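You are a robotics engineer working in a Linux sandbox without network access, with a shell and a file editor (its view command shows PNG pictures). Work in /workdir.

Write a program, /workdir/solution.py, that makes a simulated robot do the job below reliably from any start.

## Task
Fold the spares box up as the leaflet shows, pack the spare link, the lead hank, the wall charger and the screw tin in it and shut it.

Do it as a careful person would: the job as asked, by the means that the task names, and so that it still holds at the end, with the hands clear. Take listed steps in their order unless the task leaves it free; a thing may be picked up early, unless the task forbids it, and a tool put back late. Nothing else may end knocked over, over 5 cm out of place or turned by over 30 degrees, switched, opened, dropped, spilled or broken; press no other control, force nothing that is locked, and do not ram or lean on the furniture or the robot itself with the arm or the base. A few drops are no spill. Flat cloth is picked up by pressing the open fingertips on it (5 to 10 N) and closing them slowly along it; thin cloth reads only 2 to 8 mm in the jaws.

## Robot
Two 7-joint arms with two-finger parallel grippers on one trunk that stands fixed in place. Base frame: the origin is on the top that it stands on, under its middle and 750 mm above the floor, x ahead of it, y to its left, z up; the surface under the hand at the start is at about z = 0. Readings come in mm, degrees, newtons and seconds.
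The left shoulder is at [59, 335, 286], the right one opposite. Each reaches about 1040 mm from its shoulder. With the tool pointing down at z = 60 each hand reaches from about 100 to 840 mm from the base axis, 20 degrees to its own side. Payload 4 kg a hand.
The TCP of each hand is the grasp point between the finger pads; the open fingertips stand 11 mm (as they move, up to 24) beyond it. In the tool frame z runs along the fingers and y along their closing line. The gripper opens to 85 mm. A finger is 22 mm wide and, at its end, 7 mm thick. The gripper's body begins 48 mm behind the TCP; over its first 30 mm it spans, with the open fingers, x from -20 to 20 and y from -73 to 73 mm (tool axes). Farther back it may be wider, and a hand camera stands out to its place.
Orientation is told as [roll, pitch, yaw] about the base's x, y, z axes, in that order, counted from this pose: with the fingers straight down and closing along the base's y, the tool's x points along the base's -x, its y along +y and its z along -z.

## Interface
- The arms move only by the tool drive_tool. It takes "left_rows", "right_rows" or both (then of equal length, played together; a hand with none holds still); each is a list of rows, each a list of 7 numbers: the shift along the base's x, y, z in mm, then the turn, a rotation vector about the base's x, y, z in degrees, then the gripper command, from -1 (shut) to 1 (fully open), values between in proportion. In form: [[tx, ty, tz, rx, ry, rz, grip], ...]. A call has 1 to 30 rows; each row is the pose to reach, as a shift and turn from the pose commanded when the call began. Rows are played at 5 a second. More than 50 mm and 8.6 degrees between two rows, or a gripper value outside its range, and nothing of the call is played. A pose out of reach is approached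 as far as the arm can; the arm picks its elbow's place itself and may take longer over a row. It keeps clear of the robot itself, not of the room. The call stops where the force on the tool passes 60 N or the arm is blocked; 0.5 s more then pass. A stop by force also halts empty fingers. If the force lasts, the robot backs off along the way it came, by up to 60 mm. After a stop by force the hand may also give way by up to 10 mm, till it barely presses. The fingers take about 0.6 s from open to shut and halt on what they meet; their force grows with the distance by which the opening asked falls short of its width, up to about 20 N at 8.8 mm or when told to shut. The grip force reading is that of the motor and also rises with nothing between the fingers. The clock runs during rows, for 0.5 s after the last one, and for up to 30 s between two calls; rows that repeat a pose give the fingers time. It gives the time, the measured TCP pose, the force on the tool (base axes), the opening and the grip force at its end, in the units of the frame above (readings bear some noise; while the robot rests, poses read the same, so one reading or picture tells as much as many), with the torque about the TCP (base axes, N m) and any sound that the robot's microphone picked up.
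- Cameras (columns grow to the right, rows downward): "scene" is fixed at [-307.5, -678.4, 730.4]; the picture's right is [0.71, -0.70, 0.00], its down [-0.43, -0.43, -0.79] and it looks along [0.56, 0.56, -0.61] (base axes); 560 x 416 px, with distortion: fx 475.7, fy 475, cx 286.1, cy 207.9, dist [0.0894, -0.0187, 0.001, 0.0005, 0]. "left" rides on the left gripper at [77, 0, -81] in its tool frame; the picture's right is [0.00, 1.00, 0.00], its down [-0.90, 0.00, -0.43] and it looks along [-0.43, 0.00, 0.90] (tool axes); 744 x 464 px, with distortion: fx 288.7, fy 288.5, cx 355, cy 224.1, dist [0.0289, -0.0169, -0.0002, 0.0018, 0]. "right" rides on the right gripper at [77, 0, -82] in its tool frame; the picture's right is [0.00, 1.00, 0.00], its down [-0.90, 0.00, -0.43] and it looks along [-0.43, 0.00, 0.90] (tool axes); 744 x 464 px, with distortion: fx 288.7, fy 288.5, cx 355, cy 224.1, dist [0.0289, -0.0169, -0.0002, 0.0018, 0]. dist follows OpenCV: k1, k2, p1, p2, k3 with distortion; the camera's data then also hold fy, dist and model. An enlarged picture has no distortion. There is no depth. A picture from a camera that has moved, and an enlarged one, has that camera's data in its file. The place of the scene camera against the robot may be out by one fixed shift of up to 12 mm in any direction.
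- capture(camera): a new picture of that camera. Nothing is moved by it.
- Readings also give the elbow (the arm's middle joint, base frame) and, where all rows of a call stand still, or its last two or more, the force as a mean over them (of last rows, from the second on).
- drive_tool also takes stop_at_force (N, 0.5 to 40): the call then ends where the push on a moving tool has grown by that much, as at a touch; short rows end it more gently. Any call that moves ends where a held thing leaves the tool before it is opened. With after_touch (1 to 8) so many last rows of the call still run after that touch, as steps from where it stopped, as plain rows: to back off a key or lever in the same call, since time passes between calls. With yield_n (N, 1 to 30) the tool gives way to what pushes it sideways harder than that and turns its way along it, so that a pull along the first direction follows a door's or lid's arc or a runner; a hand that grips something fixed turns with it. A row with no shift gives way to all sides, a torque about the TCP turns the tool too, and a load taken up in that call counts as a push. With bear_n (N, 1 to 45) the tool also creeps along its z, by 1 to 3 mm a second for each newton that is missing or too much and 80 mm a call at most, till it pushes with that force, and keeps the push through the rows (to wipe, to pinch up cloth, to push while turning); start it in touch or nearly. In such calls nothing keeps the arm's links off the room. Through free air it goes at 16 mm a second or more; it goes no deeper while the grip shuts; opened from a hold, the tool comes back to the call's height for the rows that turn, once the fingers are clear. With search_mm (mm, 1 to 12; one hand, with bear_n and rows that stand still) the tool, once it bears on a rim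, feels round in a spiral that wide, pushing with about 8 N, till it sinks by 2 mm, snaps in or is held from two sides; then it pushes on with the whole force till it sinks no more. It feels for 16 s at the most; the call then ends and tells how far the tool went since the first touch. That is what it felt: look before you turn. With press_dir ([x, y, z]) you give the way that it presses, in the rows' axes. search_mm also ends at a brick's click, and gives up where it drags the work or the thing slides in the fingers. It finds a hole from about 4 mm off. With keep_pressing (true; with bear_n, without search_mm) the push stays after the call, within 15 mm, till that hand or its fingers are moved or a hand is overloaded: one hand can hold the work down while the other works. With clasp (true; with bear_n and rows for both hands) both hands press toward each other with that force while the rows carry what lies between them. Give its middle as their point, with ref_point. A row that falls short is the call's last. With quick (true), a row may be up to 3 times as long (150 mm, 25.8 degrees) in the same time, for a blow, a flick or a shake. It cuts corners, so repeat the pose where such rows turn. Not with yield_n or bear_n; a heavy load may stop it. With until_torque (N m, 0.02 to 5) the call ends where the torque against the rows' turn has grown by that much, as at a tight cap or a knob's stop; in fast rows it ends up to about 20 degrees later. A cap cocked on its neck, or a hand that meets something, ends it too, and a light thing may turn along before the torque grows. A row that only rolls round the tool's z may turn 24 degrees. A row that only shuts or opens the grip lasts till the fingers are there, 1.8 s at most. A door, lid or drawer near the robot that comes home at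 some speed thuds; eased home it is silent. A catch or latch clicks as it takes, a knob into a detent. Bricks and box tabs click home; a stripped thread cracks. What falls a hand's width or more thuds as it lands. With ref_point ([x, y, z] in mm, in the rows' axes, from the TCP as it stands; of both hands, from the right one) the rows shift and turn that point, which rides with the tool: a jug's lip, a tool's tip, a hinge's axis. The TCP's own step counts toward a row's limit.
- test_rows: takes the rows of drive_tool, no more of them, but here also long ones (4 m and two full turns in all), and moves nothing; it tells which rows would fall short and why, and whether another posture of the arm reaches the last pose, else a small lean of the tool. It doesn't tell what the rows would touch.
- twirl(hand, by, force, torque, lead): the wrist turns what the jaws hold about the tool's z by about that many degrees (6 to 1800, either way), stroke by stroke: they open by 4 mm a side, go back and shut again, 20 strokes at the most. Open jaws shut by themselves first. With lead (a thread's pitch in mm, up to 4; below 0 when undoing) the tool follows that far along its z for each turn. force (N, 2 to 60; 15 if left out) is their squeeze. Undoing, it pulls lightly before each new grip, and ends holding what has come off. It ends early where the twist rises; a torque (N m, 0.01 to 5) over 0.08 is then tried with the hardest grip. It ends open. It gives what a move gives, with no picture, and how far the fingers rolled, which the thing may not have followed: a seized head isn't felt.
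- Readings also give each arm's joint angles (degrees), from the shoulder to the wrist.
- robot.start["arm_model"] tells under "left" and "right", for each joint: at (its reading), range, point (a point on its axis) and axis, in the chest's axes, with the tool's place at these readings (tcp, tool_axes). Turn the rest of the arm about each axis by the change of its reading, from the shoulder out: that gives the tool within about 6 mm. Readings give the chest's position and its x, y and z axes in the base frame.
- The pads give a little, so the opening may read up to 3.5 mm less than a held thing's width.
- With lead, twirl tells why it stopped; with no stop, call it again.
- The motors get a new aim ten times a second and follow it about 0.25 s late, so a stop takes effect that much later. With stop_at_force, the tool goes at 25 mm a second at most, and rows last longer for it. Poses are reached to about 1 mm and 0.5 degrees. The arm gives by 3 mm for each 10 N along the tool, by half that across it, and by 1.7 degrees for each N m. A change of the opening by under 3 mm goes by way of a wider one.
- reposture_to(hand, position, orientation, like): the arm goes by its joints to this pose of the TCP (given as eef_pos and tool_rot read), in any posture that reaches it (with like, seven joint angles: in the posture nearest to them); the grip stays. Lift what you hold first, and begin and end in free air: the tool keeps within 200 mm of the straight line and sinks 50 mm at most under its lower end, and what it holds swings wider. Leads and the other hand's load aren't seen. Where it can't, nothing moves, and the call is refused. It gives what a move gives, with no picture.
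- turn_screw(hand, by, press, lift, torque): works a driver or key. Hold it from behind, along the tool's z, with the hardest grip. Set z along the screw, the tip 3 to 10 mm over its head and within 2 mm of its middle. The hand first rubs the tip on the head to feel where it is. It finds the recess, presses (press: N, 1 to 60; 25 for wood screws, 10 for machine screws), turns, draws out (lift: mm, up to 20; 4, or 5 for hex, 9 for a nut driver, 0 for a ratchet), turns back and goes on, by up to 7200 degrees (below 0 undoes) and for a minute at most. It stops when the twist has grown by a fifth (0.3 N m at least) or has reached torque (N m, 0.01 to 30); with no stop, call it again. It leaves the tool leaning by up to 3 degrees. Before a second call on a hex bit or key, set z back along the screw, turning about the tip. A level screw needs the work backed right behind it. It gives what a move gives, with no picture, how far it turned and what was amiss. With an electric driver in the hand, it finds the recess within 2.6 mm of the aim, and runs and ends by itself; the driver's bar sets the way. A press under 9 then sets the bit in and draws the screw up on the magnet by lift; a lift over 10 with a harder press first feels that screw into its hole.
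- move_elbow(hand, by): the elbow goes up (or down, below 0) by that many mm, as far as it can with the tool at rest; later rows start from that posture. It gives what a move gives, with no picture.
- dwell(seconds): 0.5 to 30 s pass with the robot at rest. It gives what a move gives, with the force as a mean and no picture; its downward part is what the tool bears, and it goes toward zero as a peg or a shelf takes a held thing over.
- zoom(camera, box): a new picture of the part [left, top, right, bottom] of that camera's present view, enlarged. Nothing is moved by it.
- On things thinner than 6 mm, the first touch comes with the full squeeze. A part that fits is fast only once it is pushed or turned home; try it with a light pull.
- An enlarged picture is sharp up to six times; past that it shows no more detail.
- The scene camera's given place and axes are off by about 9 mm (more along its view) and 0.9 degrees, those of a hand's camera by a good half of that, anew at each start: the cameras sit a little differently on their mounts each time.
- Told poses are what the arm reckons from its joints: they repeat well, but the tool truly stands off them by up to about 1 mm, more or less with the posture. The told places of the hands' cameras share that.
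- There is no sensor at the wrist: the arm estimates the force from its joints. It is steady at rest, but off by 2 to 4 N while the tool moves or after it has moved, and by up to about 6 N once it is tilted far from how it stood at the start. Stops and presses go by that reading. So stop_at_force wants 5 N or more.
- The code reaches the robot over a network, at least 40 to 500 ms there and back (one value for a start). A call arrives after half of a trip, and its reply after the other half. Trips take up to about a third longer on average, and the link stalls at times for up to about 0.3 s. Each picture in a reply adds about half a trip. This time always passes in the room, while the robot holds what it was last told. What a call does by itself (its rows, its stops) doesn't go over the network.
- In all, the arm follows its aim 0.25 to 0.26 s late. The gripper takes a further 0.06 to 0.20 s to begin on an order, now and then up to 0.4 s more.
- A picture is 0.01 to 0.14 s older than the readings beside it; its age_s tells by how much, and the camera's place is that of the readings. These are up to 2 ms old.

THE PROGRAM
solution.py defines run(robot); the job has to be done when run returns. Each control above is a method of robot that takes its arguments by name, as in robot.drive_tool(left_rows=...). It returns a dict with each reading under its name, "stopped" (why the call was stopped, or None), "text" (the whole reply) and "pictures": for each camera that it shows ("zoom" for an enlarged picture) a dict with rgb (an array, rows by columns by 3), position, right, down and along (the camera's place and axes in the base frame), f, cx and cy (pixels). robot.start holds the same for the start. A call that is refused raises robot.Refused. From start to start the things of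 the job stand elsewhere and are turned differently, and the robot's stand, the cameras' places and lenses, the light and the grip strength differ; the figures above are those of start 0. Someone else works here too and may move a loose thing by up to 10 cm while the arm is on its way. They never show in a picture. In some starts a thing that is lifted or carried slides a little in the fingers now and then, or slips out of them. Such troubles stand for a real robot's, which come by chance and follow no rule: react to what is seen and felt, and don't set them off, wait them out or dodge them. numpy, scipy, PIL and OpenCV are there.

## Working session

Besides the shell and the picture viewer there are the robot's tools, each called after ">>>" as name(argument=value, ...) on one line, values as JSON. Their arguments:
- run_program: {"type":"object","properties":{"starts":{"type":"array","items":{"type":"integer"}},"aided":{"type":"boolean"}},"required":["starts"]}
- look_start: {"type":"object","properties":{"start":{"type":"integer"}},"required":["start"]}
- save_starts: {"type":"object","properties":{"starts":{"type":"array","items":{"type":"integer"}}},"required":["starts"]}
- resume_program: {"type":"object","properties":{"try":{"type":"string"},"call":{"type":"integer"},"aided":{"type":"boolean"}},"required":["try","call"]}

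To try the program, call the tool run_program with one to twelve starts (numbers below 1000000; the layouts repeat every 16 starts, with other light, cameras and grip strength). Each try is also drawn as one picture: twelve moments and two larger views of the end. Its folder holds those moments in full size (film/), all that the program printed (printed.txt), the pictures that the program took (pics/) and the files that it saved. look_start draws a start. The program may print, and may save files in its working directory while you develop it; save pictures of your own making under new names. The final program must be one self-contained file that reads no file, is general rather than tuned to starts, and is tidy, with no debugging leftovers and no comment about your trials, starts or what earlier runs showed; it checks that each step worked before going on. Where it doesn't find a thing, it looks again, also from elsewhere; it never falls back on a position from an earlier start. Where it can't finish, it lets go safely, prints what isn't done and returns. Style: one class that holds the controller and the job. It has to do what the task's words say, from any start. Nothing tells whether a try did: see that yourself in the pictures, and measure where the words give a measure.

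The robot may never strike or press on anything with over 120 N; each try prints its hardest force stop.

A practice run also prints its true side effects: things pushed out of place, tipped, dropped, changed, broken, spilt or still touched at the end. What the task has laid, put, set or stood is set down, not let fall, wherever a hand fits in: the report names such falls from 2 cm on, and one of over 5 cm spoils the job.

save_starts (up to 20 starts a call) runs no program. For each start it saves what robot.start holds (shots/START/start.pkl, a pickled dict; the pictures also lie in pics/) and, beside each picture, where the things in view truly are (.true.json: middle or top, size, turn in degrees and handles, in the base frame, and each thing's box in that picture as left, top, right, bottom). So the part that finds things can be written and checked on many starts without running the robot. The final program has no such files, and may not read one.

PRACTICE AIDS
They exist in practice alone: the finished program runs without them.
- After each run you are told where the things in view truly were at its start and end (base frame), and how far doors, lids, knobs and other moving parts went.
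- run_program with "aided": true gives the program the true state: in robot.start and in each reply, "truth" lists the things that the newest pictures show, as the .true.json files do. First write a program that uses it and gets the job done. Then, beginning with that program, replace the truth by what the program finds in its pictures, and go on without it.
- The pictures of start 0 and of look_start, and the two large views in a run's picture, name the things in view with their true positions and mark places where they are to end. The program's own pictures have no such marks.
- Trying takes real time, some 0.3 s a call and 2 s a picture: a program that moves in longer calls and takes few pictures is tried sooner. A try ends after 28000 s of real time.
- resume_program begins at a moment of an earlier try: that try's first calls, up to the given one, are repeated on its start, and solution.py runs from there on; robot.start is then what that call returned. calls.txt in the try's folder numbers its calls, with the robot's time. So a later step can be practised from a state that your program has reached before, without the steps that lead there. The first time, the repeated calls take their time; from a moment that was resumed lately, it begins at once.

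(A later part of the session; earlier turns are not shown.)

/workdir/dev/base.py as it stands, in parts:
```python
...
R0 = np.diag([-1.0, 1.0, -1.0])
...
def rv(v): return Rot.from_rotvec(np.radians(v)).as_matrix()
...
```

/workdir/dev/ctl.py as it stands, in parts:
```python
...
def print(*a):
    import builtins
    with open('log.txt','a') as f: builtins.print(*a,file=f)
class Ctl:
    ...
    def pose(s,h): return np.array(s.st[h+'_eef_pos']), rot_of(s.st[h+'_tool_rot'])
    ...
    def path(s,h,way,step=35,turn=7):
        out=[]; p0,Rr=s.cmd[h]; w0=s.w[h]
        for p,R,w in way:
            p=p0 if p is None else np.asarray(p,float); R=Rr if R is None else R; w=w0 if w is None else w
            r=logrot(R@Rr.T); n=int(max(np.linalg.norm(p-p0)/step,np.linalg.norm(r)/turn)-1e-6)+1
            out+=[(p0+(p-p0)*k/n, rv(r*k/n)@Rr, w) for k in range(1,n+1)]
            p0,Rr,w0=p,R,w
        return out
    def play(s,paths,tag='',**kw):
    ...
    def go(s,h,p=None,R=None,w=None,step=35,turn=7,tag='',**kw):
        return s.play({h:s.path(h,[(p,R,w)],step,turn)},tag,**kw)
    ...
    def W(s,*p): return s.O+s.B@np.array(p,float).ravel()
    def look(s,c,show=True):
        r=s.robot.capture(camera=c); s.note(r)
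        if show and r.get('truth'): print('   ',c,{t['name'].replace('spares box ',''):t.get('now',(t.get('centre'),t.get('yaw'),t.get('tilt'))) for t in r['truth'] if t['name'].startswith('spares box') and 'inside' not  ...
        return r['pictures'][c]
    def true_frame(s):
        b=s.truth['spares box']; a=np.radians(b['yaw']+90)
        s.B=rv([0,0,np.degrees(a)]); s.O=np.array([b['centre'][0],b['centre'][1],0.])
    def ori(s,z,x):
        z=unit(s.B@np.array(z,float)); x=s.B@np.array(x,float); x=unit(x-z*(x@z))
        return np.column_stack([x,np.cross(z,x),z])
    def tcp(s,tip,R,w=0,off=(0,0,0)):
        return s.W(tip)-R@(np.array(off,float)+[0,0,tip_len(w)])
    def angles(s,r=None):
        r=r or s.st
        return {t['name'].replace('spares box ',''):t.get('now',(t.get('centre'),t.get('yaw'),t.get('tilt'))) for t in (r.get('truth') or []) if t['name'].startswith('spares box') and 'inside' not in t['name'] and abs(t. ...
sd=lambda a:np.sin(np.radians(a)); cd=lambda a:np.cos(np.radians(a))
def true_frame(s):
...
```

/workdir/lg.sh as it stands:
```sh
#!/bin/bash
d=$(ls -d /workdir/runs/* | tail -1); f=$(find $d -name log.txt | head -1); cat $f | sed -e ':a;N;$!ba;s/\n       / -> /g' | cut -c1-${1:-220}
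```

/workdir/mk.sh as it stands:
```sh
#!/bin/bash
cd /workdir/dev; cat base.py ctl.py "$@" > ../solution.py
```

>>> run_program(starts=[2], aided=true)

```text
start 2: the program ran to its end; ended at 16 s after 12 calls; force stops 0; side effects: none; picture: runs/012_start2/film.png
truly, at the start (base frame, mm): spares box middle [161.0, -3.0, 2.0], turned 91.0 degrees; spare link middle [208.0, -195.0, 8.0], turned 178.0 degrees; spares box inside top [159.0, -3.0, 3.0], turned 91.0 degrees; lead hank middle [42.0, -208.0, 11.0], turned 150.0 degrees; wall charger middle [270.0, 207.0, 11.0], turned 126.0 degrees; screw tin middle [88.0, 246.0, 9.0], turned 84.0 degrees; spares box right front ear middle [246.0, 113.0, 2.0], turned to 0.0 degrees (shut 90.0, open 0.0); spares box left front ear middle [249.0, -117.0, 2.0], turned to 0.0 degrees (shut 90.0, open 0.0); spares box inner wall middle [291.0, -1.0, 2.0], turned to 0.0 degrees (shut 90.0, open 0.0); spares box wall top middle [269.0, -2.0, 2.0], turned to -0.0 degrees (shut 90.0, open 0.0); spares box right side middle [159.0, 113.0, 2.0], turned to 0.0 degrees (shut 90.0, open 0.0); spares box front wall middle [247.0, -2.0, 2.0], turned to -0.0 degrees (shut 90.0, open 0.0); spares box left side middle [162.0, -119.0, 2.0], turned to 0.0 degrees (shut 90.0, open 0.0)
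truly, at the end (base frame, mm): spares box middle [199.0, -5.0, 2.0], turned 91.0 degrees; spare link middle [208.0, -195.0, 8.0], turned 178.0 degrees; spares box inside top [197.0, -5.0, 3.0], turned 91.0 degrees; lead hank middle [42.0, -208.0, 11.0], turned 150.0 degrees; wall charger middle [270.0, 207.0, 11.0], turned 126.0 degrees; screw tin middle [88.0, 246.0, 9.0], turned 84.0 degrees; spares box front wall middle [285.0, -3.0, 2.0], turned to 0.0 degrees (shut 90.0, open 0.0); spares box wall top middle [307.0, -3.0, 2.0], turned to 0.0 degrees (shut 90.0, open 0.0); spares box inner wall middle [329.0, -2.0, 2.0], turned to 0.0 degrees (shut 90.0, open 0.0); spares box right front ear middle [283.0, 112.0, 2.0], turned to 0.1 degrees (shut 90.0, open 0.0); spares box left front ear middle [288.0, -118.0, 2.0], turned to 0.1 degrees (shut 90.0, open 0.0); spares box right side middle [197.0, 111.0, 2.0], turned to 0.0 degrees (shut 90.0, open 0.0); spares box left side middle [202.0, -121.0, 2.0], turned to 0.0 degrees (shut 90.0, open 0.0); spares box back wall middle [113.0, -7.0, 2.0], turned to -0.0 degrees (shut 90.0, open 0.0); spares box right back ear middle [112.0, 108.0, 2.0], turned to 0.1 degrees (shut 90.0, open 0.0); spares box left back ear middle [117.0, -122.0, 2.0], turned to 0.0 degrees (shut 90.0, open 0.0)
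truly, parts that move: spares box right front ear turns from 90 (shut) to 0 (open) degrees: 0 at the start, 0 to 0.1 on the way, 0.1 at the end; spares box left front ear turns from 90 (shut) to 0 (open) degrees: 0 at the start, 0 to 0.1 on the way, 0.1 at the end; spares box inner wall turns from 90 (shut) to 0 (open) degrees: 0 at the start, 0 to 0 on the way, 0 at the end; spares box wall top turns from 90 (shut) to 0 (open) degrees: -0 at the start, -0 to -0 on the way, 0 at the end; spares box right side turns from 90 (shut) to 0 (open) degrees: 0 at the start, 0 to 0 on the way, 0 at the end; spares box front wall turns from 90 (shut) to 0 (open) degrees: -0 at the start, -0 to 0.1 on the way, 0 at the end; spares box left side turns from 90 (shut) to 0 (open) degrees: 0 at the start, 0 to 0 on the way, 0 at the end; spares box back wall turns from 90 (shut) to 0 (open) degrees: -0 at the start, -0.1 to -0 on the way, -0 at the end
```

```bash
cd /workdir; ./lg.sh
```

```text
frame [160.9  -2.7   0. ] -179.41 4
   1.3  | r p[-331.   226.7  345.3] e[0.3 0.2 0.5] F[-0.8 -0.4 -0.7] w85.2 g0.1 
   4.9  | l p[-39.4   0.1  20.1] e[ 0.5 -0.3  0.1] F[ 1.6  1.1 -0.5] w85.2 g0.1 
   6.2  | l p[-40.    0.4  13.6] e[-0.   0.   2.6] F[ 1.6 -0.5  7.7] w85.5 g0.9 
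   7.5  | l p[-53.6   1.4  13.4] e[1.4 0.8 2.4] F[5.6 2.  4.9] w85.5 g0.7 
frame [170.2  -3.8   0. ] -179.32 5
   8.8  | l p[-59.1  -0.1  13.5] e[1.6 0.3 2.5] F[6.2 2.  8.4] w85.5 g0.4 
frame [180.2  -3.8   0. ] -179.32 5
  10.0  | l p[-63.7   0.2  13.4] e[2.  0.5 2.4] F[4.8 2.3 8.1] w85.5 g0.8 
frame [189.4  -4.4   0. ] -179.26 5
  11.3  | l p[-69.7  -0.5  13.6] e[1.8 0.3 2.6] F[6.4 0.4 9. ] w85.5 g0.6 
frame [198.6  -4.4   0. ] -179.26 5
  12.6  | l p[-63.7  -0.5  13.8] e[-1.4  0.4  2.8] F[2.  0.3 8.3] w85.5 g0.0 
frame [199.4  -4.8   0. ] -179.12 5
  13.9  | l p[-62.6  -0.7  13.8] e[-1.1  0.4  2.8] F[ 0.6 -0.7  6.9] w85.5 g0.7 
frame [199.2  -4.8   0. ] -178.92 5
  15.1  | l p[-62.9  -0.6  13.8] e[-1.2  0.4  2.8] F[-1.4 -0.3  7.3] w85.5 g0.4 
frame [199.2  -5.    0. ] -178.91 5
  16.4  | l p[-61.6  -1.5  99.6] e[ 0.  -0.4 -0.4] F[1.7 1.  0.1] w85.2 g0.1 
{'spares box': ([199.0, -5.0, 2.0], 91.0, 0)}
```

```bash
cd /workdir; cat > dev/ops.py <<'EOF'
SG={'left':1,'right':-1}; OTHER={'left':'right','right':'left'}
class Ops(Ctl):
    def frame(s):
        s.true_frame(); s.d=1 if s.B[0,0]>0 else -1
        if s.d<0: s.B=s.B@np.diag([-1,-1,1])
    def show(s,*keys):
        a=s.angles(); print('      ',{k:v for k,v in a.items() if not keys or any(q in k for q in keys)})
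    def over(s,h,p,R,w,z=110):
        """way-points: up, across, and to p"""
        p0=s.cmd[h][0]; top=max(z,p[2])
        way=[]
        if p0[2]<top-1: way.append((np.append(p0[:2],top),None,None))
        way+=[(np.append(p[:2],top),R,w),(p,R,w)]
        return s.path(h,way)
    def hold(s,h,a,b,R=None,z=-6):
        R=s.ori([0,0,-1],[-1,0,0]) if R is None else R
        s.play({h:s.over(h,s.tcp([a,b,12],R),R,0)+[(s.tcp([a,b,q],R),R,0) for q in (6,1,-3,z)]},'hold')
    def side(s,h,A=30,top=133):
        g=SG[h]; t,w=3.6,80; H,Lg=96.45,38.3
        R=s.ori([0,-g*sd(t),-cd(t)],[-1,0,0]); off=[0,g*w/2,0]
        L=lambda v,z:(s.tcp([A,g*v,z],R,w,off),R,w)
        z0=-0.8
        s.play({h:s.over(h,L(H+Lg+6,8)[0],R,w)+[L(H+Lg+6,3),L(H+Lg+6,z0),L(H+Lg+6,z0)]},'down')
        s.play({h:[L(H+Lg+q,z0) for q in (3,0,-2,-4,-6,-7)]},'press')
        s.play({h:[L(H+(Lg-7)*cd(a),z0+(Lg-3)*sd(a)) for a in (4,10,17,24,31,38,45)]},'lift'); s.show('side')
        s.play({h:s.path(h,[L(H+Lg-2,18),L(H+Lg+3,10),L(H+Lg+3,1)],step=6)},'back'); s.show('side')
        rows=[L(H+Lg-1,1),L(H+Lg-4,1)]+[L(H+(Lg-3)*cd(a),max(1,Lg*sd(a)-10)) for a in (20,30,40,50,60,70,80)]
        s.play({h:rows},'up'); s.show('side')
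        pt=lambda a:L(H+28*cd(a)+1.5*sd(a),1.5+28*sd(a)-1.5*cd(a))
        s.play({h:[pt(a) for a in (90,100,110,120,130,top+7)]},'over'); s.show('side','ear')
        s.play({h:[pt(a) for a in (120,100,80)]+[L(H+20,28),L(H+22,45)]},'off'); s.show()
    def ear(s,h,e,end=118,lean=0):
        g=SG[h]
        R=s.ori([-sd(lean),0,-cd(lean)],[-1,0,0])
        def L(ph,r,z=14):
            p=np.array([e*(63.2+r*cd(ph)),g*(105-r*sd(ph)),28.])+R[:,2]@s.B*(28-z)/cd(lean)
            return (s.tcp(p,R),R,0)
        s.play({h:s.over(h,L(-42,38)[0],R,0)},'ear down')
        s.play({h:[L(ph,35) for ph in range(-30,61,15)]},'ear'); s.show('side','ear')
        for ph in (75,90,105,end):
            s.play({h:[L(ph,35)]},'ear%d'%ph); s.show('side','ear')
        s.play({h:[L(ph,35) for ph in (90,70,50,35)]},'ear off'); s.show()
EOF
cat > dev/e4.py <<'EOF'
def run(robot):
    c=Ops(robot)
    c.go('right',c.pose('right')[0]+[0,0,40])
    c.go('left',[260,0,330],rv([0,22,0])@R0); c.look('left',0); c.go('left',[260,130,200],R0)
    c.frame()
    c.hold('right',20,-55)
    c.side('left')
    c.ear('left',1); c.ear('left',-1,lean=15)
    c.go('right',c.cmd['right'][0]+[0,0,80]); c.go('right',c.W(30,-120,110))
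    c.hold('left',10,45)
    c.side('right',A=45)
    c.ear('right',1); c.ear('right',-1,lean=18)
    c.go('right',c.cmd['right'][0]+[30,0,100])
    c.go('left',c.cmd['left'][0]+[0,0,100])
    c.look('right'); c.look('left')
EOF
./mk.sh ops.py e4.py
```

```text
(no output)
```

>>> run_program(starts=[9], aided=true)

```text
start 9: the program crashed; ended at 80 s after 45 calls; force stops 0; side effects: spares is still touched; pressed on wally- with the arm or base; picture: runs/013_start9/film.png
truly, at the start (base frame, mm): spares box middle [200.0, -16.0, 2.0], turned -96.0 degrees; spare link middle [132.0, 222.0, 8.0], turned 3.0 degrees; spares box inside top [201.0, -16.0, 3.0], turned -96.0 degrees; lead hank middle [270.0, 171.0, 11.0], turned -3.0 degrees; wall charger middle [55.0, -198.0, 11.0], turned -120.0 degrees; screw tin middle [130.0, -263.0, 9.0], turned -68.0 degrees; box leaflet middle [368.0, -372.0, 133.0], turned -87.0 degrees; spares box right lid wing middle [357.0, -139.0, 2.0], turned to 0.0 degrees (shut 90.0, open 0.0); spares box left lid wing middle [379.0, 72.0, 2.0], turned to 0.0 degrees (shut 90.0, open 0.0); spares box left back ear middle [296.0, 90.0, 2.0], turned to 0.0 degrees (shut 90.0, open 0.0); spares box right back ear middle [272.0, -140.0, 2.0], turned to 0.0 degrees (shut 90.0, open 0.0); spares box lid flap middle [441.0, -41.0, 2.0], turned to 0.0 degrees (shut 90.0, open 0.0); spares box lid middle [365.0, -33.0, 2.0], turned to -0.0 degrees (shut 90.0, open 0.0); spares box back wall middle [285.0, -25.0, 2.0], turned to -0.0 degrees (shut 90.0, open 0.0); spares box left side middle [212.0, 99.0, 2.0], turned to 0.0 degrees (shut 90.0, open 0.0); spares box right side middle [188.0, -131.0, 2.0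], turned to 0.0 degrees (shut 90.0, open 0.0)
truly, at the end (base frame, mm): spares box middle [205.0, -18.0, 2.0], turned -99.0 degrees; spare link middle [132.0, 222.0, 8.0], turned 3.0 degrees; spares box inside top [207.0, -19.0, 3.0], turned -99.0 degrees; lead hank middle [270.0, 171.0, 11.0], turned -3.0 degrees; wall charger middle [55.0, -198.0, 11.0], turned -120.0 degrees; screw tin middle [130.0, -263.0, 9.0], turned -68.0 degrees; spares box right back ear middle [260.0, -115.0, 28.0], turned to 71.1 degrees (shut 90.0, open 0.0); spares box left side middle [221.0, 81.0, 20.0], turned to 77.0 degrees (shut 90.0, open 0.0); spares box left front ear middle [147.0, 72.0, 25.0], turned to 68.8 degrees (shut 90.0, open 0.0); spares box back wall middle [289.0, -32.0, 2.0], turned to 0.1 degrees (shut 90.0, open 0.0); spares box right lid wing middle [354.0, -150.0, 2.0], turned to 0.5 degrees (shut 90.0, open 0.0); spares box left back ear middle [305.0, 67.0, 20.0], turned to 1.2 degrees (shut 90.0, open 0.0); spares box right side middle [188.0, -122.0, 19.0], turned to 62.6 degrees (shut 90.0, open 0.0); spares box front wall middle [120.0, -5.0, 2.0], turned to 0.2 degrees (shut 90.0, open 0.0); spares box lid middle [369.0, -45.0, 2.0], turned to -0.1 degrees (shut 90.0, open 0.0); spares box wall top middle [98.0, -1.0, 2.0], turned to -0.0 degrees (shut 90.0, open 0.0)
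truly, parts that move: spares box right lid wing turns from 90 (shut) to 0 (open) degrees: 0 at the start, 0 to 0.5 on the way, 0.5 at the end; spares box left lid wing turns from 90 (shut) to 0 (open) degrees: 0 at the start, 0 to 0.6 on the way, 0.6 at the end; spares box left back ear turns from 90 (shut) to 0 (open) degrees: 0 at the start, -10.7 to 1.2 on the way, 1.2 at the end; spares box right back ear turns from 90 (shut) to 0 (open) degrees: 0 at the start, -1.3 to 141.3 on the way, 71.1 at the end; spares box lid flap turns from 90 (shut) to 0 (open) degrees: 0 at the start, 0 to 0 on the way, 0 at the end; spares box lid turns from 90 (shut) to 0 (open) degrees: -0 at the start, -0.2 to -0 on the way, -0.1 at the end; spares box back wall turns from 90 (shut) to 0 (open) degrees: -0 at the start, -0 to 0.3 on the way, 0.1 at the end; spares box left side turns from 90 (shut) to 0 (open) degrees: 0 at the start, 0 to 139.6 on the way, 77 at the end
Traceback (most recent call last):
  File "solution.py", line 161, in run
    c.ear('right',1); c.ear('right',-1,lean=18)
                      ~~~~~^^^^^^^^^^^^^^^^^^^^
  File "solution.py", line 146, in ear
    s.play({h:[L(ph,35) for ph in range(-30,61,15)]},'ear'); s.show('side','ear')
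    ~~~~~~^^^^^^^^^^^^^^^^^^^^^^^^^^^^^^^^^^^^^^^^^^^^^^^^^
  File "solution.py", line 61, in play
    r=s.robot.drive_tool(**{h+'_rows':s.rows(h,p[i:i+20]) for h,p in paths.items()},**kw); s.st=r
Refused: row 1 steps farther than a row can; nothing moved
```

```bash
cd /workdir; ./lg.sh 260
```

```text
   1.1  | r p[ 412.6 -201.5  373.5] e[-0.4 -0.2  0.9] F[ 0.4 -1.  -0.7] w85.1 g0.1 
   3.3  | l p[259.4  -0.1 330. ] e[-0.6 -0.1  0. ] F[ 0.7  1.1 -0.7] w85.1 g0.0 
   5.8  | l p[259.5 130.1 199.7] e[-0.5  0.1 -0.3] F[-0.2  0.   0.1] w85.1 g0.1 
frame [199.8 -16.    0. ] -6.06 7
  10.1 hold | r p[ 18.9 -55.2  26.8] e[-1.1 -0.2  8.7] F[-2.2 -4.2 25.1] w0.0 g30.5 
  12.6 down | l p[ 29.9 100.9  14.9] e[-0.1 -0.7  0.2] F[-1.1 -1.2  3.2] w80.3 g0.0 
  14.6 press | l p[29.8 94.4 14. ] e[-0.2  5.8 -0.7] F[ 0.9 10.5  2.2] w81.6 g5.8 
  16.7 lift | l p[29.5 84.4 39.2] e[-0.5  4.9 -0.4] F[ 0.5 10.6  0.9] w81.6 g5.1  -> {'left side': 41.6}
  18.8 back | l p[29.6 99.1 15.9] e[-0.4  0.4 -0.6] F[-0.2  0.2  1. ] w80.3 g0.0  -> {'left side': 16.7}
  21.5 up | l p[29.9 72.6 41.4] e[-0.1  9.2 -1.8] F[ 3.2 16.8 -1.5] w79.5 g0.0  -> {'left side': 68.0}
  23.5 over | l p[28.9 60.3 37.3] e[-1.1 23.4  1.2] F[ 1.9 37.2 13.2] w79.5 g0.0  -> {'left side': 72.3}
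  25.2 off | l p[30.2 79.  60.1] e[ 0.2 -0.3 -0.4] F[-0.4  0.7 -1.7] w80.3 g0.0  -> {'spares box': ([199.0, -23.0, 1.0], -96.0, 0), 'left side': 37.0}
  27.5 ear down | l p[ 91.3 131.7  37.9] e[-0.1  1.3 -0.2] F[1.6 3.5 3.1] w0.0 g28.6 
  29.7 ear | l p[83.4 78.2 41.2] e[2.7 3.5 3.1] F[4.8 5.7 9.9] w0.0 g28.0  -> {'left side': 135.9, 'right back ear': 1.0, 'right front ear': 0.9}
  30.6 ear75 | l p[77.5 77.4 41.4] e[5.2 6.2 3.3] F[ 9.9 10.9  9.6] w0.0 g28.1  -> {'left back ear': -1.2, 'left side': 137.0, 'right back ear': 1.0, 'right front ear': 0.9}
  31.5 ear90 | l p[69.2 76.5 41.9] e[6.  6.5 3.8] F[ 9.7 12.  10.7] w0.0 g28.4  -> {'left back ear': -2.7, 'left side': 137.8, 'right back ear': 1.0, 'right front ear': 0.9}
  32.4 ear105 | l p[59.4 76.1 41.6] e[5.3 4.9 3.5] F[8.1 8.7 9.5] w0.0 g28.5  -> {'left back ear': -6.0, 'left side': 138.8, 'right back ear': 1.0, 'right front ear': 0.9}
  33.4 ear118 | l p[50.1 76.5 40.3] e[3.3 2.4 2.2] F[6.3 4.1 7.9] w0.0 g28.5  -> {'left back ear': -10.7, 'left side': 139.6, 'right back ear': 1.0, 'right front ear': 0.9, 'left front ear': -11.2}
  34.9 ear off | l p[91.7 85.4 38.5] e[-0.2  0.5  0.4] F[-3.2  1.6  1.4] w0.0 g28.7  -> {'spares box': ([204.0, -21.0, 1.0], -99.0, 0), 'left back ear': 0.9, 'left side': 126.1, 'right back ear': 1.0, 'front wall': 0.7, 'right front ear': 0.9}
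  38.2 ear down | l p[-89.3 129.7  37.4] e[-0.3 -0.7  0.1] F[-0.9  0.4  1.2] w0.0 g28.2 
  40.3 ear | l p[-78.2  74.5  37. ] e[ 0.  -0.1 -0.3] F[-1.8  0.1  1.4] w0.0 g28.1  -> {'left front ear': 68.6, 'left side': 88.7, 'right back ear': 1.0, 'right front ear': 0.9}
  41.2 ear75 | l p[-69.9  70.9  37.3] e[-0.1 -0.3 -0. ] F[-2.   0.1  1.4] w0.0 g28.2  -> {'left front ear': 85.2, 'left side': 88.5, 'right back ear': 1.0, 'right front ear': 0.9}
  42.2 ear90 | l p[-60.5  69.4  37.5] e[ 0.2 -0.6  0.2] F[-1.9  0.7  1.4] w0.0 g28.0  -> {'left front ear': 105.4, 'left side': 87.7, 'right back ear': 1.0, 'right front ear': 0.9, 'left back ear': 1.2}
  43.1 ear105 | l p[-51.8  71.3  37.6] e[-0.2  0.1  0.3] F[-2.3 -0.1  1.3] w0.0 g28.4  -> {'left front ear': 124.4, 'left side': 83.6, 'right back ear': 1.0, 'right front ear': 0.9, 'left back ear': 1.2}
  44.0 ear118 | l p[-44.9  73.8  38. ] e[-0.7 -0.3  0.7] F[-1.3 -1.   1.8] w0.0 g28.7  -> {'left front ear': 135.9, 'left side': 76.6, 'right back ear': 1.0, 'right front ear': 0.9, 'left back ear': 1.2}
  45.6 ear off | l p[-89.6  85.   36.9] e[-0.2  0.1 -0.4] F[ 0.3 -1.3  0. ] w0.0 g27.7  -> {'spares box': ([204.0, -21.0, 1.0], -99.0, 0), 'left front ear': 68.9, 'front wall': 0.7, 'right back ear': 1.0, 'left side': 77.0, 'right front ear': 0.9}
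  46.9  | r p[ 19.6 -55.   97.8] e[-0.4  0.  -0.3] F[-0.2 -0.1 -1.5] w0.0 g21.2 
  48.0  | r p[  29.6 -120.3  110.3] e[-0.4 -0.3  0.3] F[-0.9  0.2 -1. ] w0.0 g20.9 
  51.6 hold | l p[ 9.7 43.8 25.9] e[-0.3 -1.2  7.8] F[-4.3  2.7 22.9] w0.0 g30.0 
  53.8 down | r p[  44.5 -103.    15.8] e[-0.5 -1.4  1.1] F[ 0.8 -1.2  6.4] w80.3 g2.0 
  55.7 press | r p[ 45.2 -98.4  13.9] e[ 0.2 -9.8 -0.8] F[  1.8 -16.1   1.3] w81.9 g8.5 
  57.9 lift | r p[ 45.7 -87.5  39.5] e[ 0.7 -8.  -0.1] F[  3.2 -12.8   6.5] w81.9 g8.4  -> {'left side': 77.0, 'right side': 42.8}
  60.1 back | r p[ 44.1 -99.   16.6] e[-0.9 -0.4  0.1] F[-0.1  0.2 -0.7] w80.0 g0.0  -> {'right side': 15.6, 'left side': 77.0}
  62.6 up | r p[ 45.5 -65.9  43.7] e[ 0.5 -2.4  0.5] F[ 1.1 -4.4  1.7] w80.3 g2.2  -> {'left side': 77.0, 'right side': 84.0}
  64.5 over | r p[ 46.1 -40.5  36.4] e[ 1.1 -3.6  0.3] F[ 1.2 -5.5  2.6] w80.8 g3.7  -> {'left side': 77.0, 'right back ear': -1.3, 'right side': 135.1, 'left front ear': 68.8, 'left back ear': 1.2, 'right front ear': -1.4}
  66.2 off | r p[ 44.6 -80.1  60.5] e[-0.4 -0.7  0. ] F[-0.2  0.5 -0.3] w80.0 g0.1  -> {'spares box': ([205.0, -18.0, 2.0], -99.0, 0), 'left side': 77.0, 'right back ear': -1.3, 'right side': 68.6, 'left front ear': 68.8, 'left back ear': 1.2, 'right front ear
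  68.4 ear down | r p[  91.6 -131.3   38.7] e[ 0.1 -0.9  0.6] F[-0.3 -0.7  0.2] w0.0 g32.0 
  70.5 ear | r p[ 80.7 -74.6  38.4] e[0.  0.1 0.3] F[ 0.2 -1.   0. ] w0.0 g31.9  -> {'right back ear': 83.7, 'left side': 77.0, 'left front ear': 68.8, 'right side': 83.5, 'left back ear': 1.2}
  71.5 ear75 | r p[ 72.3 -71.7  38.4] e[ 0.  -0.5  0.3] F[ 1.6 -1.3  0.6] w0.0 g32.2  -> {'right back ear': 98.6, 'left side': 77.0, 'right side': 78.3, 'left front ear': 68.8, 'left back ear': 1.2}
  72.4 ear90 | r p[ 63.1 -70.4  38.6] e[-0.1 -0.4  0.5] F[ 0.5  0.6 -0.3] w0.0 g32.1  -> {'right back ear': 115.5, 'left side': 77.0, 'right side': 73.4, 'left front ear': 68.8, 'left back ear': 1.2}
  73.3 ear105 | r p[ 53.7 -71.3  38.7] e[-0.4 -0.1  0.6] F[1.1 0.3 0. ] w0.0 g31.9  -> {'right back ear': 130.7, 'left side': 77.0, 'right side': 70.3, 'left front ear': 68.8, 'left back ear': 1.2}
  74.2 ear118 | r p[ 46.7 -73.6  38.9] e[-0.   0.5  0.8] F[ 0.9  0.3 -0.9] w0.0 g32.1  -> {'right back ear': 141.3, 'left side': 77.0, 'right side': 67.8, 'left front ear': 68.8, 'left back ear': 1.2, 'right front ear': -1.3}
  75.8 ear off | r p[ 91.3 -85.   38.1] e[-0.6 -0.  -0. ] F[2.  0.2 0.8] w0.0 g32.2  -> {'spares box': ([205.0, -18.0, 2.0], -99.0, 0), 'right back ear': 71.2, 'left side': 77.0, 'left front ear': 68.8, 'right side': 62.6, 'left back ear': 1.2}
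  79.7 ear down | r p[ 97.7 -82.6  44.4] e[186.2  47.8   7.5] F[-0.1  0.7  3.4] w0.0 g32.6 stopped in row 1 (right hand): the arm was blocked (upper arm on something outside); the commanded pose is now the measured one
```

```bash
cd /workdir; ls; cat dev/base.py dev/ctl.py dev/ops.py dev/e4.py; cat mk.sh lg.sh; cat dev/true_pose.json
```

```text
dev
lg.sh
mk.sh
mon.py
pics
runs
shots
solution.py
start0
import numpy as np, cv2, pickle, json
from scipy.spatial.transform import Rotation as Rot
R0 = np.diag([-1.0, 1.0, -1.0])
def rot_of(rpy):
    return Rot.from_euler('xyz', rpy, degrees=True).as_matrix() @ R0
def rv(v): return Rot.from_rotvec(np.radians(v)).as_matrix()
def project(cam, P):
    d = np.asarray(P, float) - cam['position']
    z = d @ np.asarray(cam['along']); z = np.maximum(z, 1e-3)
    x = d @ np.asarray(cam['right']) / z; y = d @ np.asarray(cam['down']) / z
    if cam.get('dist') is not None:
        k1,k2,p1,p2,k3 = cam['dist']
        r2 = np.minimum(x*x+y*y, 2.5)
        s = 1+r2*(k1+r2*(k2+r2*k3))
        x, y = x*s+2*p1*x*y+p2*(r2+2*x*x), y*s+p1*(r2+2*y*y)+2*p2*x*y
    return np.stack([cam['f']*x+cam['cx'], cam.get('fy',cam['f'])*y+cam['cy']], -1)
def ortho(cam, origin, ex, ey, w, h, res):
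    u,v = np.meshgrid(np.arange(int(w/res))*res, np.arange(int(h/res))*res)
    P = np.asarray(origin,float)+u[...,None]*np.asarray(ex,float)+v[...,None]*np.asarray(ey,float)
    uv = project(cam,P).astype(np.float32)
    return cv2.remap(cam['rgb'],uv[...,0],uv[...,1],cv2.INTER_CUBIC)
def loadpic(p):
    from PIL import Image
    c = json.load(open(p[:-4]+'.json')); 
    for k in ('position','right','down','along'): c[k]=np.array(c[k])
    c['rgb']=np.array(Image.open(p).convert('RGB')); return c
np.set_printoptions(suppress=True,precision=1,linewidth=200)
HANDS=('left','right')
def unit(v): v=np.asarray(v,float); return v/np.linalg.norm(v)
def tip_len(w): return 11+np.sqrt(57.5**2-(min(w,85)/2-5.6)**2)-44.1
def logrot(R): return np.degrees(Rot.from_matrix(R).as_rotvec())
_LOG=[]
def print(*a):
    import builtins
    with open('log.txt','a') as f: builtins.print(*a,file=f)
class Ctl:
    def __init__(s, robot):
        s.robot=robot; s.st=robot.start; s.cmd={}; s.w={}; s.truth={}
        for h in HANDS: s.sync(h); s.w[h]=float(np.clip(s.st[h+'_gripper_width'],0,85))
        s.note(s.st)
    def note(s,r):
        for t in r.get('truth') or []: s.truth[t['name'].replace('spares box ','')]=t
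    def pose(s,h): return np.array(s.st[h+'_eef_pos']), rot_of(s.st[h+'_tool_rot'])
    def force(s,h): return np.array(s.st[h+'_wrist_force'])
    def sync(s,h): s.cmd[h]=s.pose(h)
    def rows(s,h,poses):
        p0,Rr=s.cmd[h]
        return [[float(x) for x in list(p-p0)+list(logrot(R@Rr.T))+[np.clip(w/42.5-1,-1,1)]] for p,R,w in poses]
    def path(s,h,way,step=35,turn=7):
        out=[]; p0,Rr=s.cmd[h]; w0=s.w[h]
        for p,R,w in way:
            p=p0 if p is None else np.asarray(p,float); R=Rr if R is None else R; w=w0 if w is None else w
            r=logrot(R@Rr.T); n=int(max(np.linalg.norm(p-p0)/step,np.linalg.norm(r)/turn)-1e-6)+1
            out+=[(p0+(p-p0)*k/n, rv(r*k/n)@Rr, w) for k in range(1,n+1)]
            p0,Rr,w0=p,R,w
        return out
    def play(s,paths,tag='',**kw):
        n=max(len(p) for p in paths.values())
        paths={h:p+[p[-1]]*(n-len(p)) for h,p in paths.items()}
        for i in range(0,n,20):
            r=s.robot.drive_tool(**{h+'_rows':s.rows(h,p[i:i+20]) for h,p in paths.items()},**kw); s.st=r
            for h,p in paths.items():
                q=p[i:i+20][-1]; s.cmd[h]=q[:2]; s.w[h]=q[2]
            s.log(tag,paths)
            if 'short by' in r['text']:
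                for h in paths: s.sync(h)
                raise RuntimeError('short')
            if r['stopped']:
                for h in paths: s.sync(h)
                return r['stopped']
    def log(s,tag,hands=HANDS):
        r=s.st
        print('%6.1f %s'%(r['time'],tag),*['| %s p%s e%s F%s w%.1f g%.1f'%(h[0],np.round(s.loc(s.pose(h)[0]),1),np.round(s.vec(s.pose(h)[0]-s.cmd[h][0]),1),np.round(s.vec(s.force(h)),1),r[h+'_gripper_width'],r[h+'_grip_force']) for h in hands],r['stopped'] or '',*[l for l in r['text'].split('\n') if any(k in l for k in('sound','short','heard','click'))])
    def go(s,h,p=None,R=None,w=None,step=35,turn=7,tag='',**kw):
        return s.play({h:s.path(h,[(p,R,w)],step,turn)},tag,**kw)
    O=np.zeros(3); B=np.eye(3)
    def loc(s,p): return (np.asarray(p)-s.O)@s.B
    def vec(s,v): return np.asarray(v)@s.B
    def W(s,*p): return s.O+s.B@np.array(p,float).ravel()
    def look(s,c,show=True):
        r=s.robot.capture(camera=c); s.note(r)
        if show and r.get('truth'): print('   ',c,{t['name'].replace('spares box ',''):t.get('now',(t.get('centre'),t.get('yaw'),t.get('tilt'))) for t in r['truth'] if t['name'].startswith('spares box') and 'inside' not in t['name']})
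        return r['pictures'][c]
    def true_frame(s):
        b=s.truth['spares box']; a=np.radians(b['yaw']+90)
        s.B=rv([0,0,np.degrees(a)]); s.O=np.array([b['centre'][0],b['centre'][1],0.])
    def ori(s,z,x):
        z=unit(s.B@np.array(z,float)); x=s.B@np.array(x,float); x=unit(x-z*(x@z))
        return np.column_stack([x,np.cross(z,x),z])
    def tcp(s,tip,R,w=0,off=(0,0,0)):
        return s.W(tip)-R@(np.array(off,float)+[0,0,tip_len(w)])
    def angles(s,r=None):
        r=r or s.st
        return {t['name'].replace('spares box ',''):t.get('now',(t.get('centre'),t.get('yaw'),t.get('tilt'))) for t in (r.get('truth') or []) if t['name'].startswith('spares box') and 'inside' not in t['name'] and abs(t.get('now',9))>0.6}
sd=lambda a:np.sin(np.radians(a)); cd=lambda a:np.cos(np.radians(a))
def true_frame(s):
    s.note(s.st)
    L={'spares box':(0,0),'back wall':(66.6,0),'front wall':(-66.6,0),'left side':(0,96.45),'right side':(0,-96.45)}
    for n,q,par in (('lid',(104.5,0),['back wall']),('lid flap',(227.5,0),['back wall','lid']),('left lid wing',(166.3,92),['back wall','lid']),('right lid wing',(166.3,-92),['back wall','lid'])):
        if all(k in s.truth and abs(s.truth[k]['now'])<2 for k in par): L[n]=q
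    now={t['name'].replace('spares box ','') for t in s.st['truth']}
    ks=[k for k in L if k in now]
    A=np.array([L[k] for k in ks],float); P=np.array([s.truth[k].get('pivot',s.truth[k]['centre'])[:2] for k in ks])
    a=np.angle((((P-P.mean(0))@[1,1j])*np.conj((A-A.mean(0))@[1,1j])).sum())
    s.B=rv([0,0,np.degrees(a)]); s.O=np.append(P.mean(0)-s.B[:2,:2]@A.mean(0),0)
    print('frame',s.O,round(np.degrees(a),2),len(ks))
Ctl.true_frame=true_frame
SG={'left':1,'right':-1}; OTHER={'left':'right','right':'left'}
class Ops(Ctl):
    def frame(s):
        s.true_frame(); s.d=1 if s.B[0,0]>0 else -1
        if s.d<0: s.B=s.B@np.diag([-1,-1,1])
    def show(s,*keys):
        a=s.angles(); print('      ',{k:v for k,v in a.items() if not keys or any(q in k for q in keys)})
    def over(s,h,p,R,w,z=110):
        """way-points: up, across, and to p"""
        p0=s.cmd[h][0]; top=max(z,p[2])
        way=[]
        if p0[2]<top-1: way.append((np.append(p0[:2],top),None,None))
        way+=[(np.append(p[:2],top),R,w),(p,R,w)]
        return s.path(h,way)
    def hold(s,h,a,b,R=None,z=-6):
        R=s.ori([0,0,-1],[-1,0,0]) if R is None else R
        s.play({h:s.over(h,s.tcp([a,b,12],R),R,0)+[(s.tcp([a,b,q],R),R,0) for q in (6,1,-3,z)]},'hold')
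    def side(s,h,A=30,top=133):
        g=SG[h]; t,w=3.6,80; H,Lg=96.45,38.3
        R=s.ori([0,-g*sd(t),-cd(t)],[-1,0,0]); off=[0,g*w/2,0]
        L=lambda v,z:(s.tcp([A,g*v,z],R,w,off),R,w)
        z0=-0.8
        s.play({h:s.over(h,L(H+Lg+6,8)[0],R,w)+[L(H+Lg+6,3),L(H+Lg+6,z0),L(H+Lg+6,z0)]},'down')
        s.play({h:[L(H+Lg+q,z0) for q in (3,0,-2,-4,-6,-7)]},'press')
        s.play({h:[L(H+(Lg-7)*cd(a),z0+(Lg-3)*sd(a)) for a in (4,10,17,24,31,38,45)]},'lift'); s.show('side')
        s.play({h:s.path(h,[L(H+Lg-2,18),L(H+Lg+3,10),L(H+Lg+3,1)],step=6)},'back'); s.show('side')
        rows=[L(H+Lg-1,1),L(H+Lg-4,1)]+[L(H+(Lg-3)*cd(a),max(1,Lg*sd(a)-10)) for a in (20,30,40,50,60,70,80)]
        s.play({h:rows},'up'); s.show('side')
        pt=lambda a:L(H+28*cd(a)+1.5*sd(a),1.5+28*sd(a)-1.5*cd(a))
        s.play({h:[pt(a) for a in (90,100,110,120,130,top+7)]},'over'); s.show('side','ear')
        s.play({h:[pt(a) for a in (120,100,80)]+[L(H+20,28),L(H+22,45)]},'off'); s.show()
    def ear(s,h,e,end=118,lean=0):
        g=SG[h]
        R=s.ori([-sd(lean),0,-cd(lean)],[-1,0,0])
        def L(ph,r,z=14):
            p=np.array([e*(63.2+r*cd(ph)),g*(105-r*sd(ph)),28.])+R[:,2]@s.B*(28-z)/cd(lean)
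            return (s.tcp(p,R),R,0)
        s.play({h:s.over(h,L(-42,38)[0],R,0)},'ear down')
        s.play({h:[L(ph,35) for ph in range(-30,61,15)]},'ear'); s.show('side','ear')
        for ph in (75,90,105,end):
            s.play({h:[L(ph,35)]},'ear%d'%ph); s.show('side','ear')
        s.play({h:[L(ph,35) for ph in (90,70,50,35)]},'ear off'); s.show()
def run(robot):
    c=Ops(robot)
    c.go('right',c.pose('right')[0]+[0,0,40])
    c.go('left',[260,0,330],rv([0,22,0])@R0); c.look('left',0); c.go('left',[260,130,200],R0)
    c.frame()
    c.hold('right',20,-55)
    c.side('left')
    c.ear('left',1); c.ear('left',-1,lean=15)
    c.go('right',c.cmd['right'][0]+[0,0,80]); c.go('right',c.W(30,-120,110))
    c.hold('left',10,45)
    c.side('right',A=45)
    c.ear('right',1); c.ear('right',-1,lean=18)
    c.go('right',c.cmd['right'][0]+[30,0,100])
    c.go('left',c.cmd['left'][0]+[0,0,100])
    c.look('right'); c.look('left')
#!/bin/bash
cd /workdir/dev; cat base.py ctl.py "$@" > ../solution.py
#!/bin/bash
d=$(ls -d /workdir/runs/* | tail -1); f=$(find $d -name log.txt | head -1); cat $f | sed -e ':a;N;$!ba;s/\n       / -> /g' | cut -c1-${1:-220}
{"0": [169.0009771735409, -7.8693122642184035, 3.804356695997202], "1": [194.51063742038193, 44.34314145678716, -0.17087696459498455], "2": [160.80517088832477, -2.891493432448071, 180.7771106254165], "3": [166.3351430589383, -21.099413954441104, 175.66263291489187], "4": [197.1124949643688, -7.088296648139341, -11.965367635435966], "5": [163.95904947704202, -36.303101440131435, 4.058603264295032], "6": [187.6892729265464, -24.563165717934577, 10.853479253186933], "7": [187.83596400449727, 2.634695453278645, 9.679543814219251], "8": [164.97285658402922, -33.02252296706543, 9.477021615288693], "9": [199.8800578347366, -16.010095406781016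, -5.807278469667729], "10": [136.11672545563616, -2.303521359833775, 181.89160646621264], "11": [146.4672702658145, 15.037355859309535, 7.296121771353627], "12": [139.36143883092618, -43.899675971368175, -0.8414239887400895], "13": [190.44302214660317, -43.34403536601035, 20.06252675142883], "14": [186.44524246103896, -4.9327610902651715, 174.00159885587567], "15": [131.57545419339218, -28.964164573545567, -3.779645792170671]}
```

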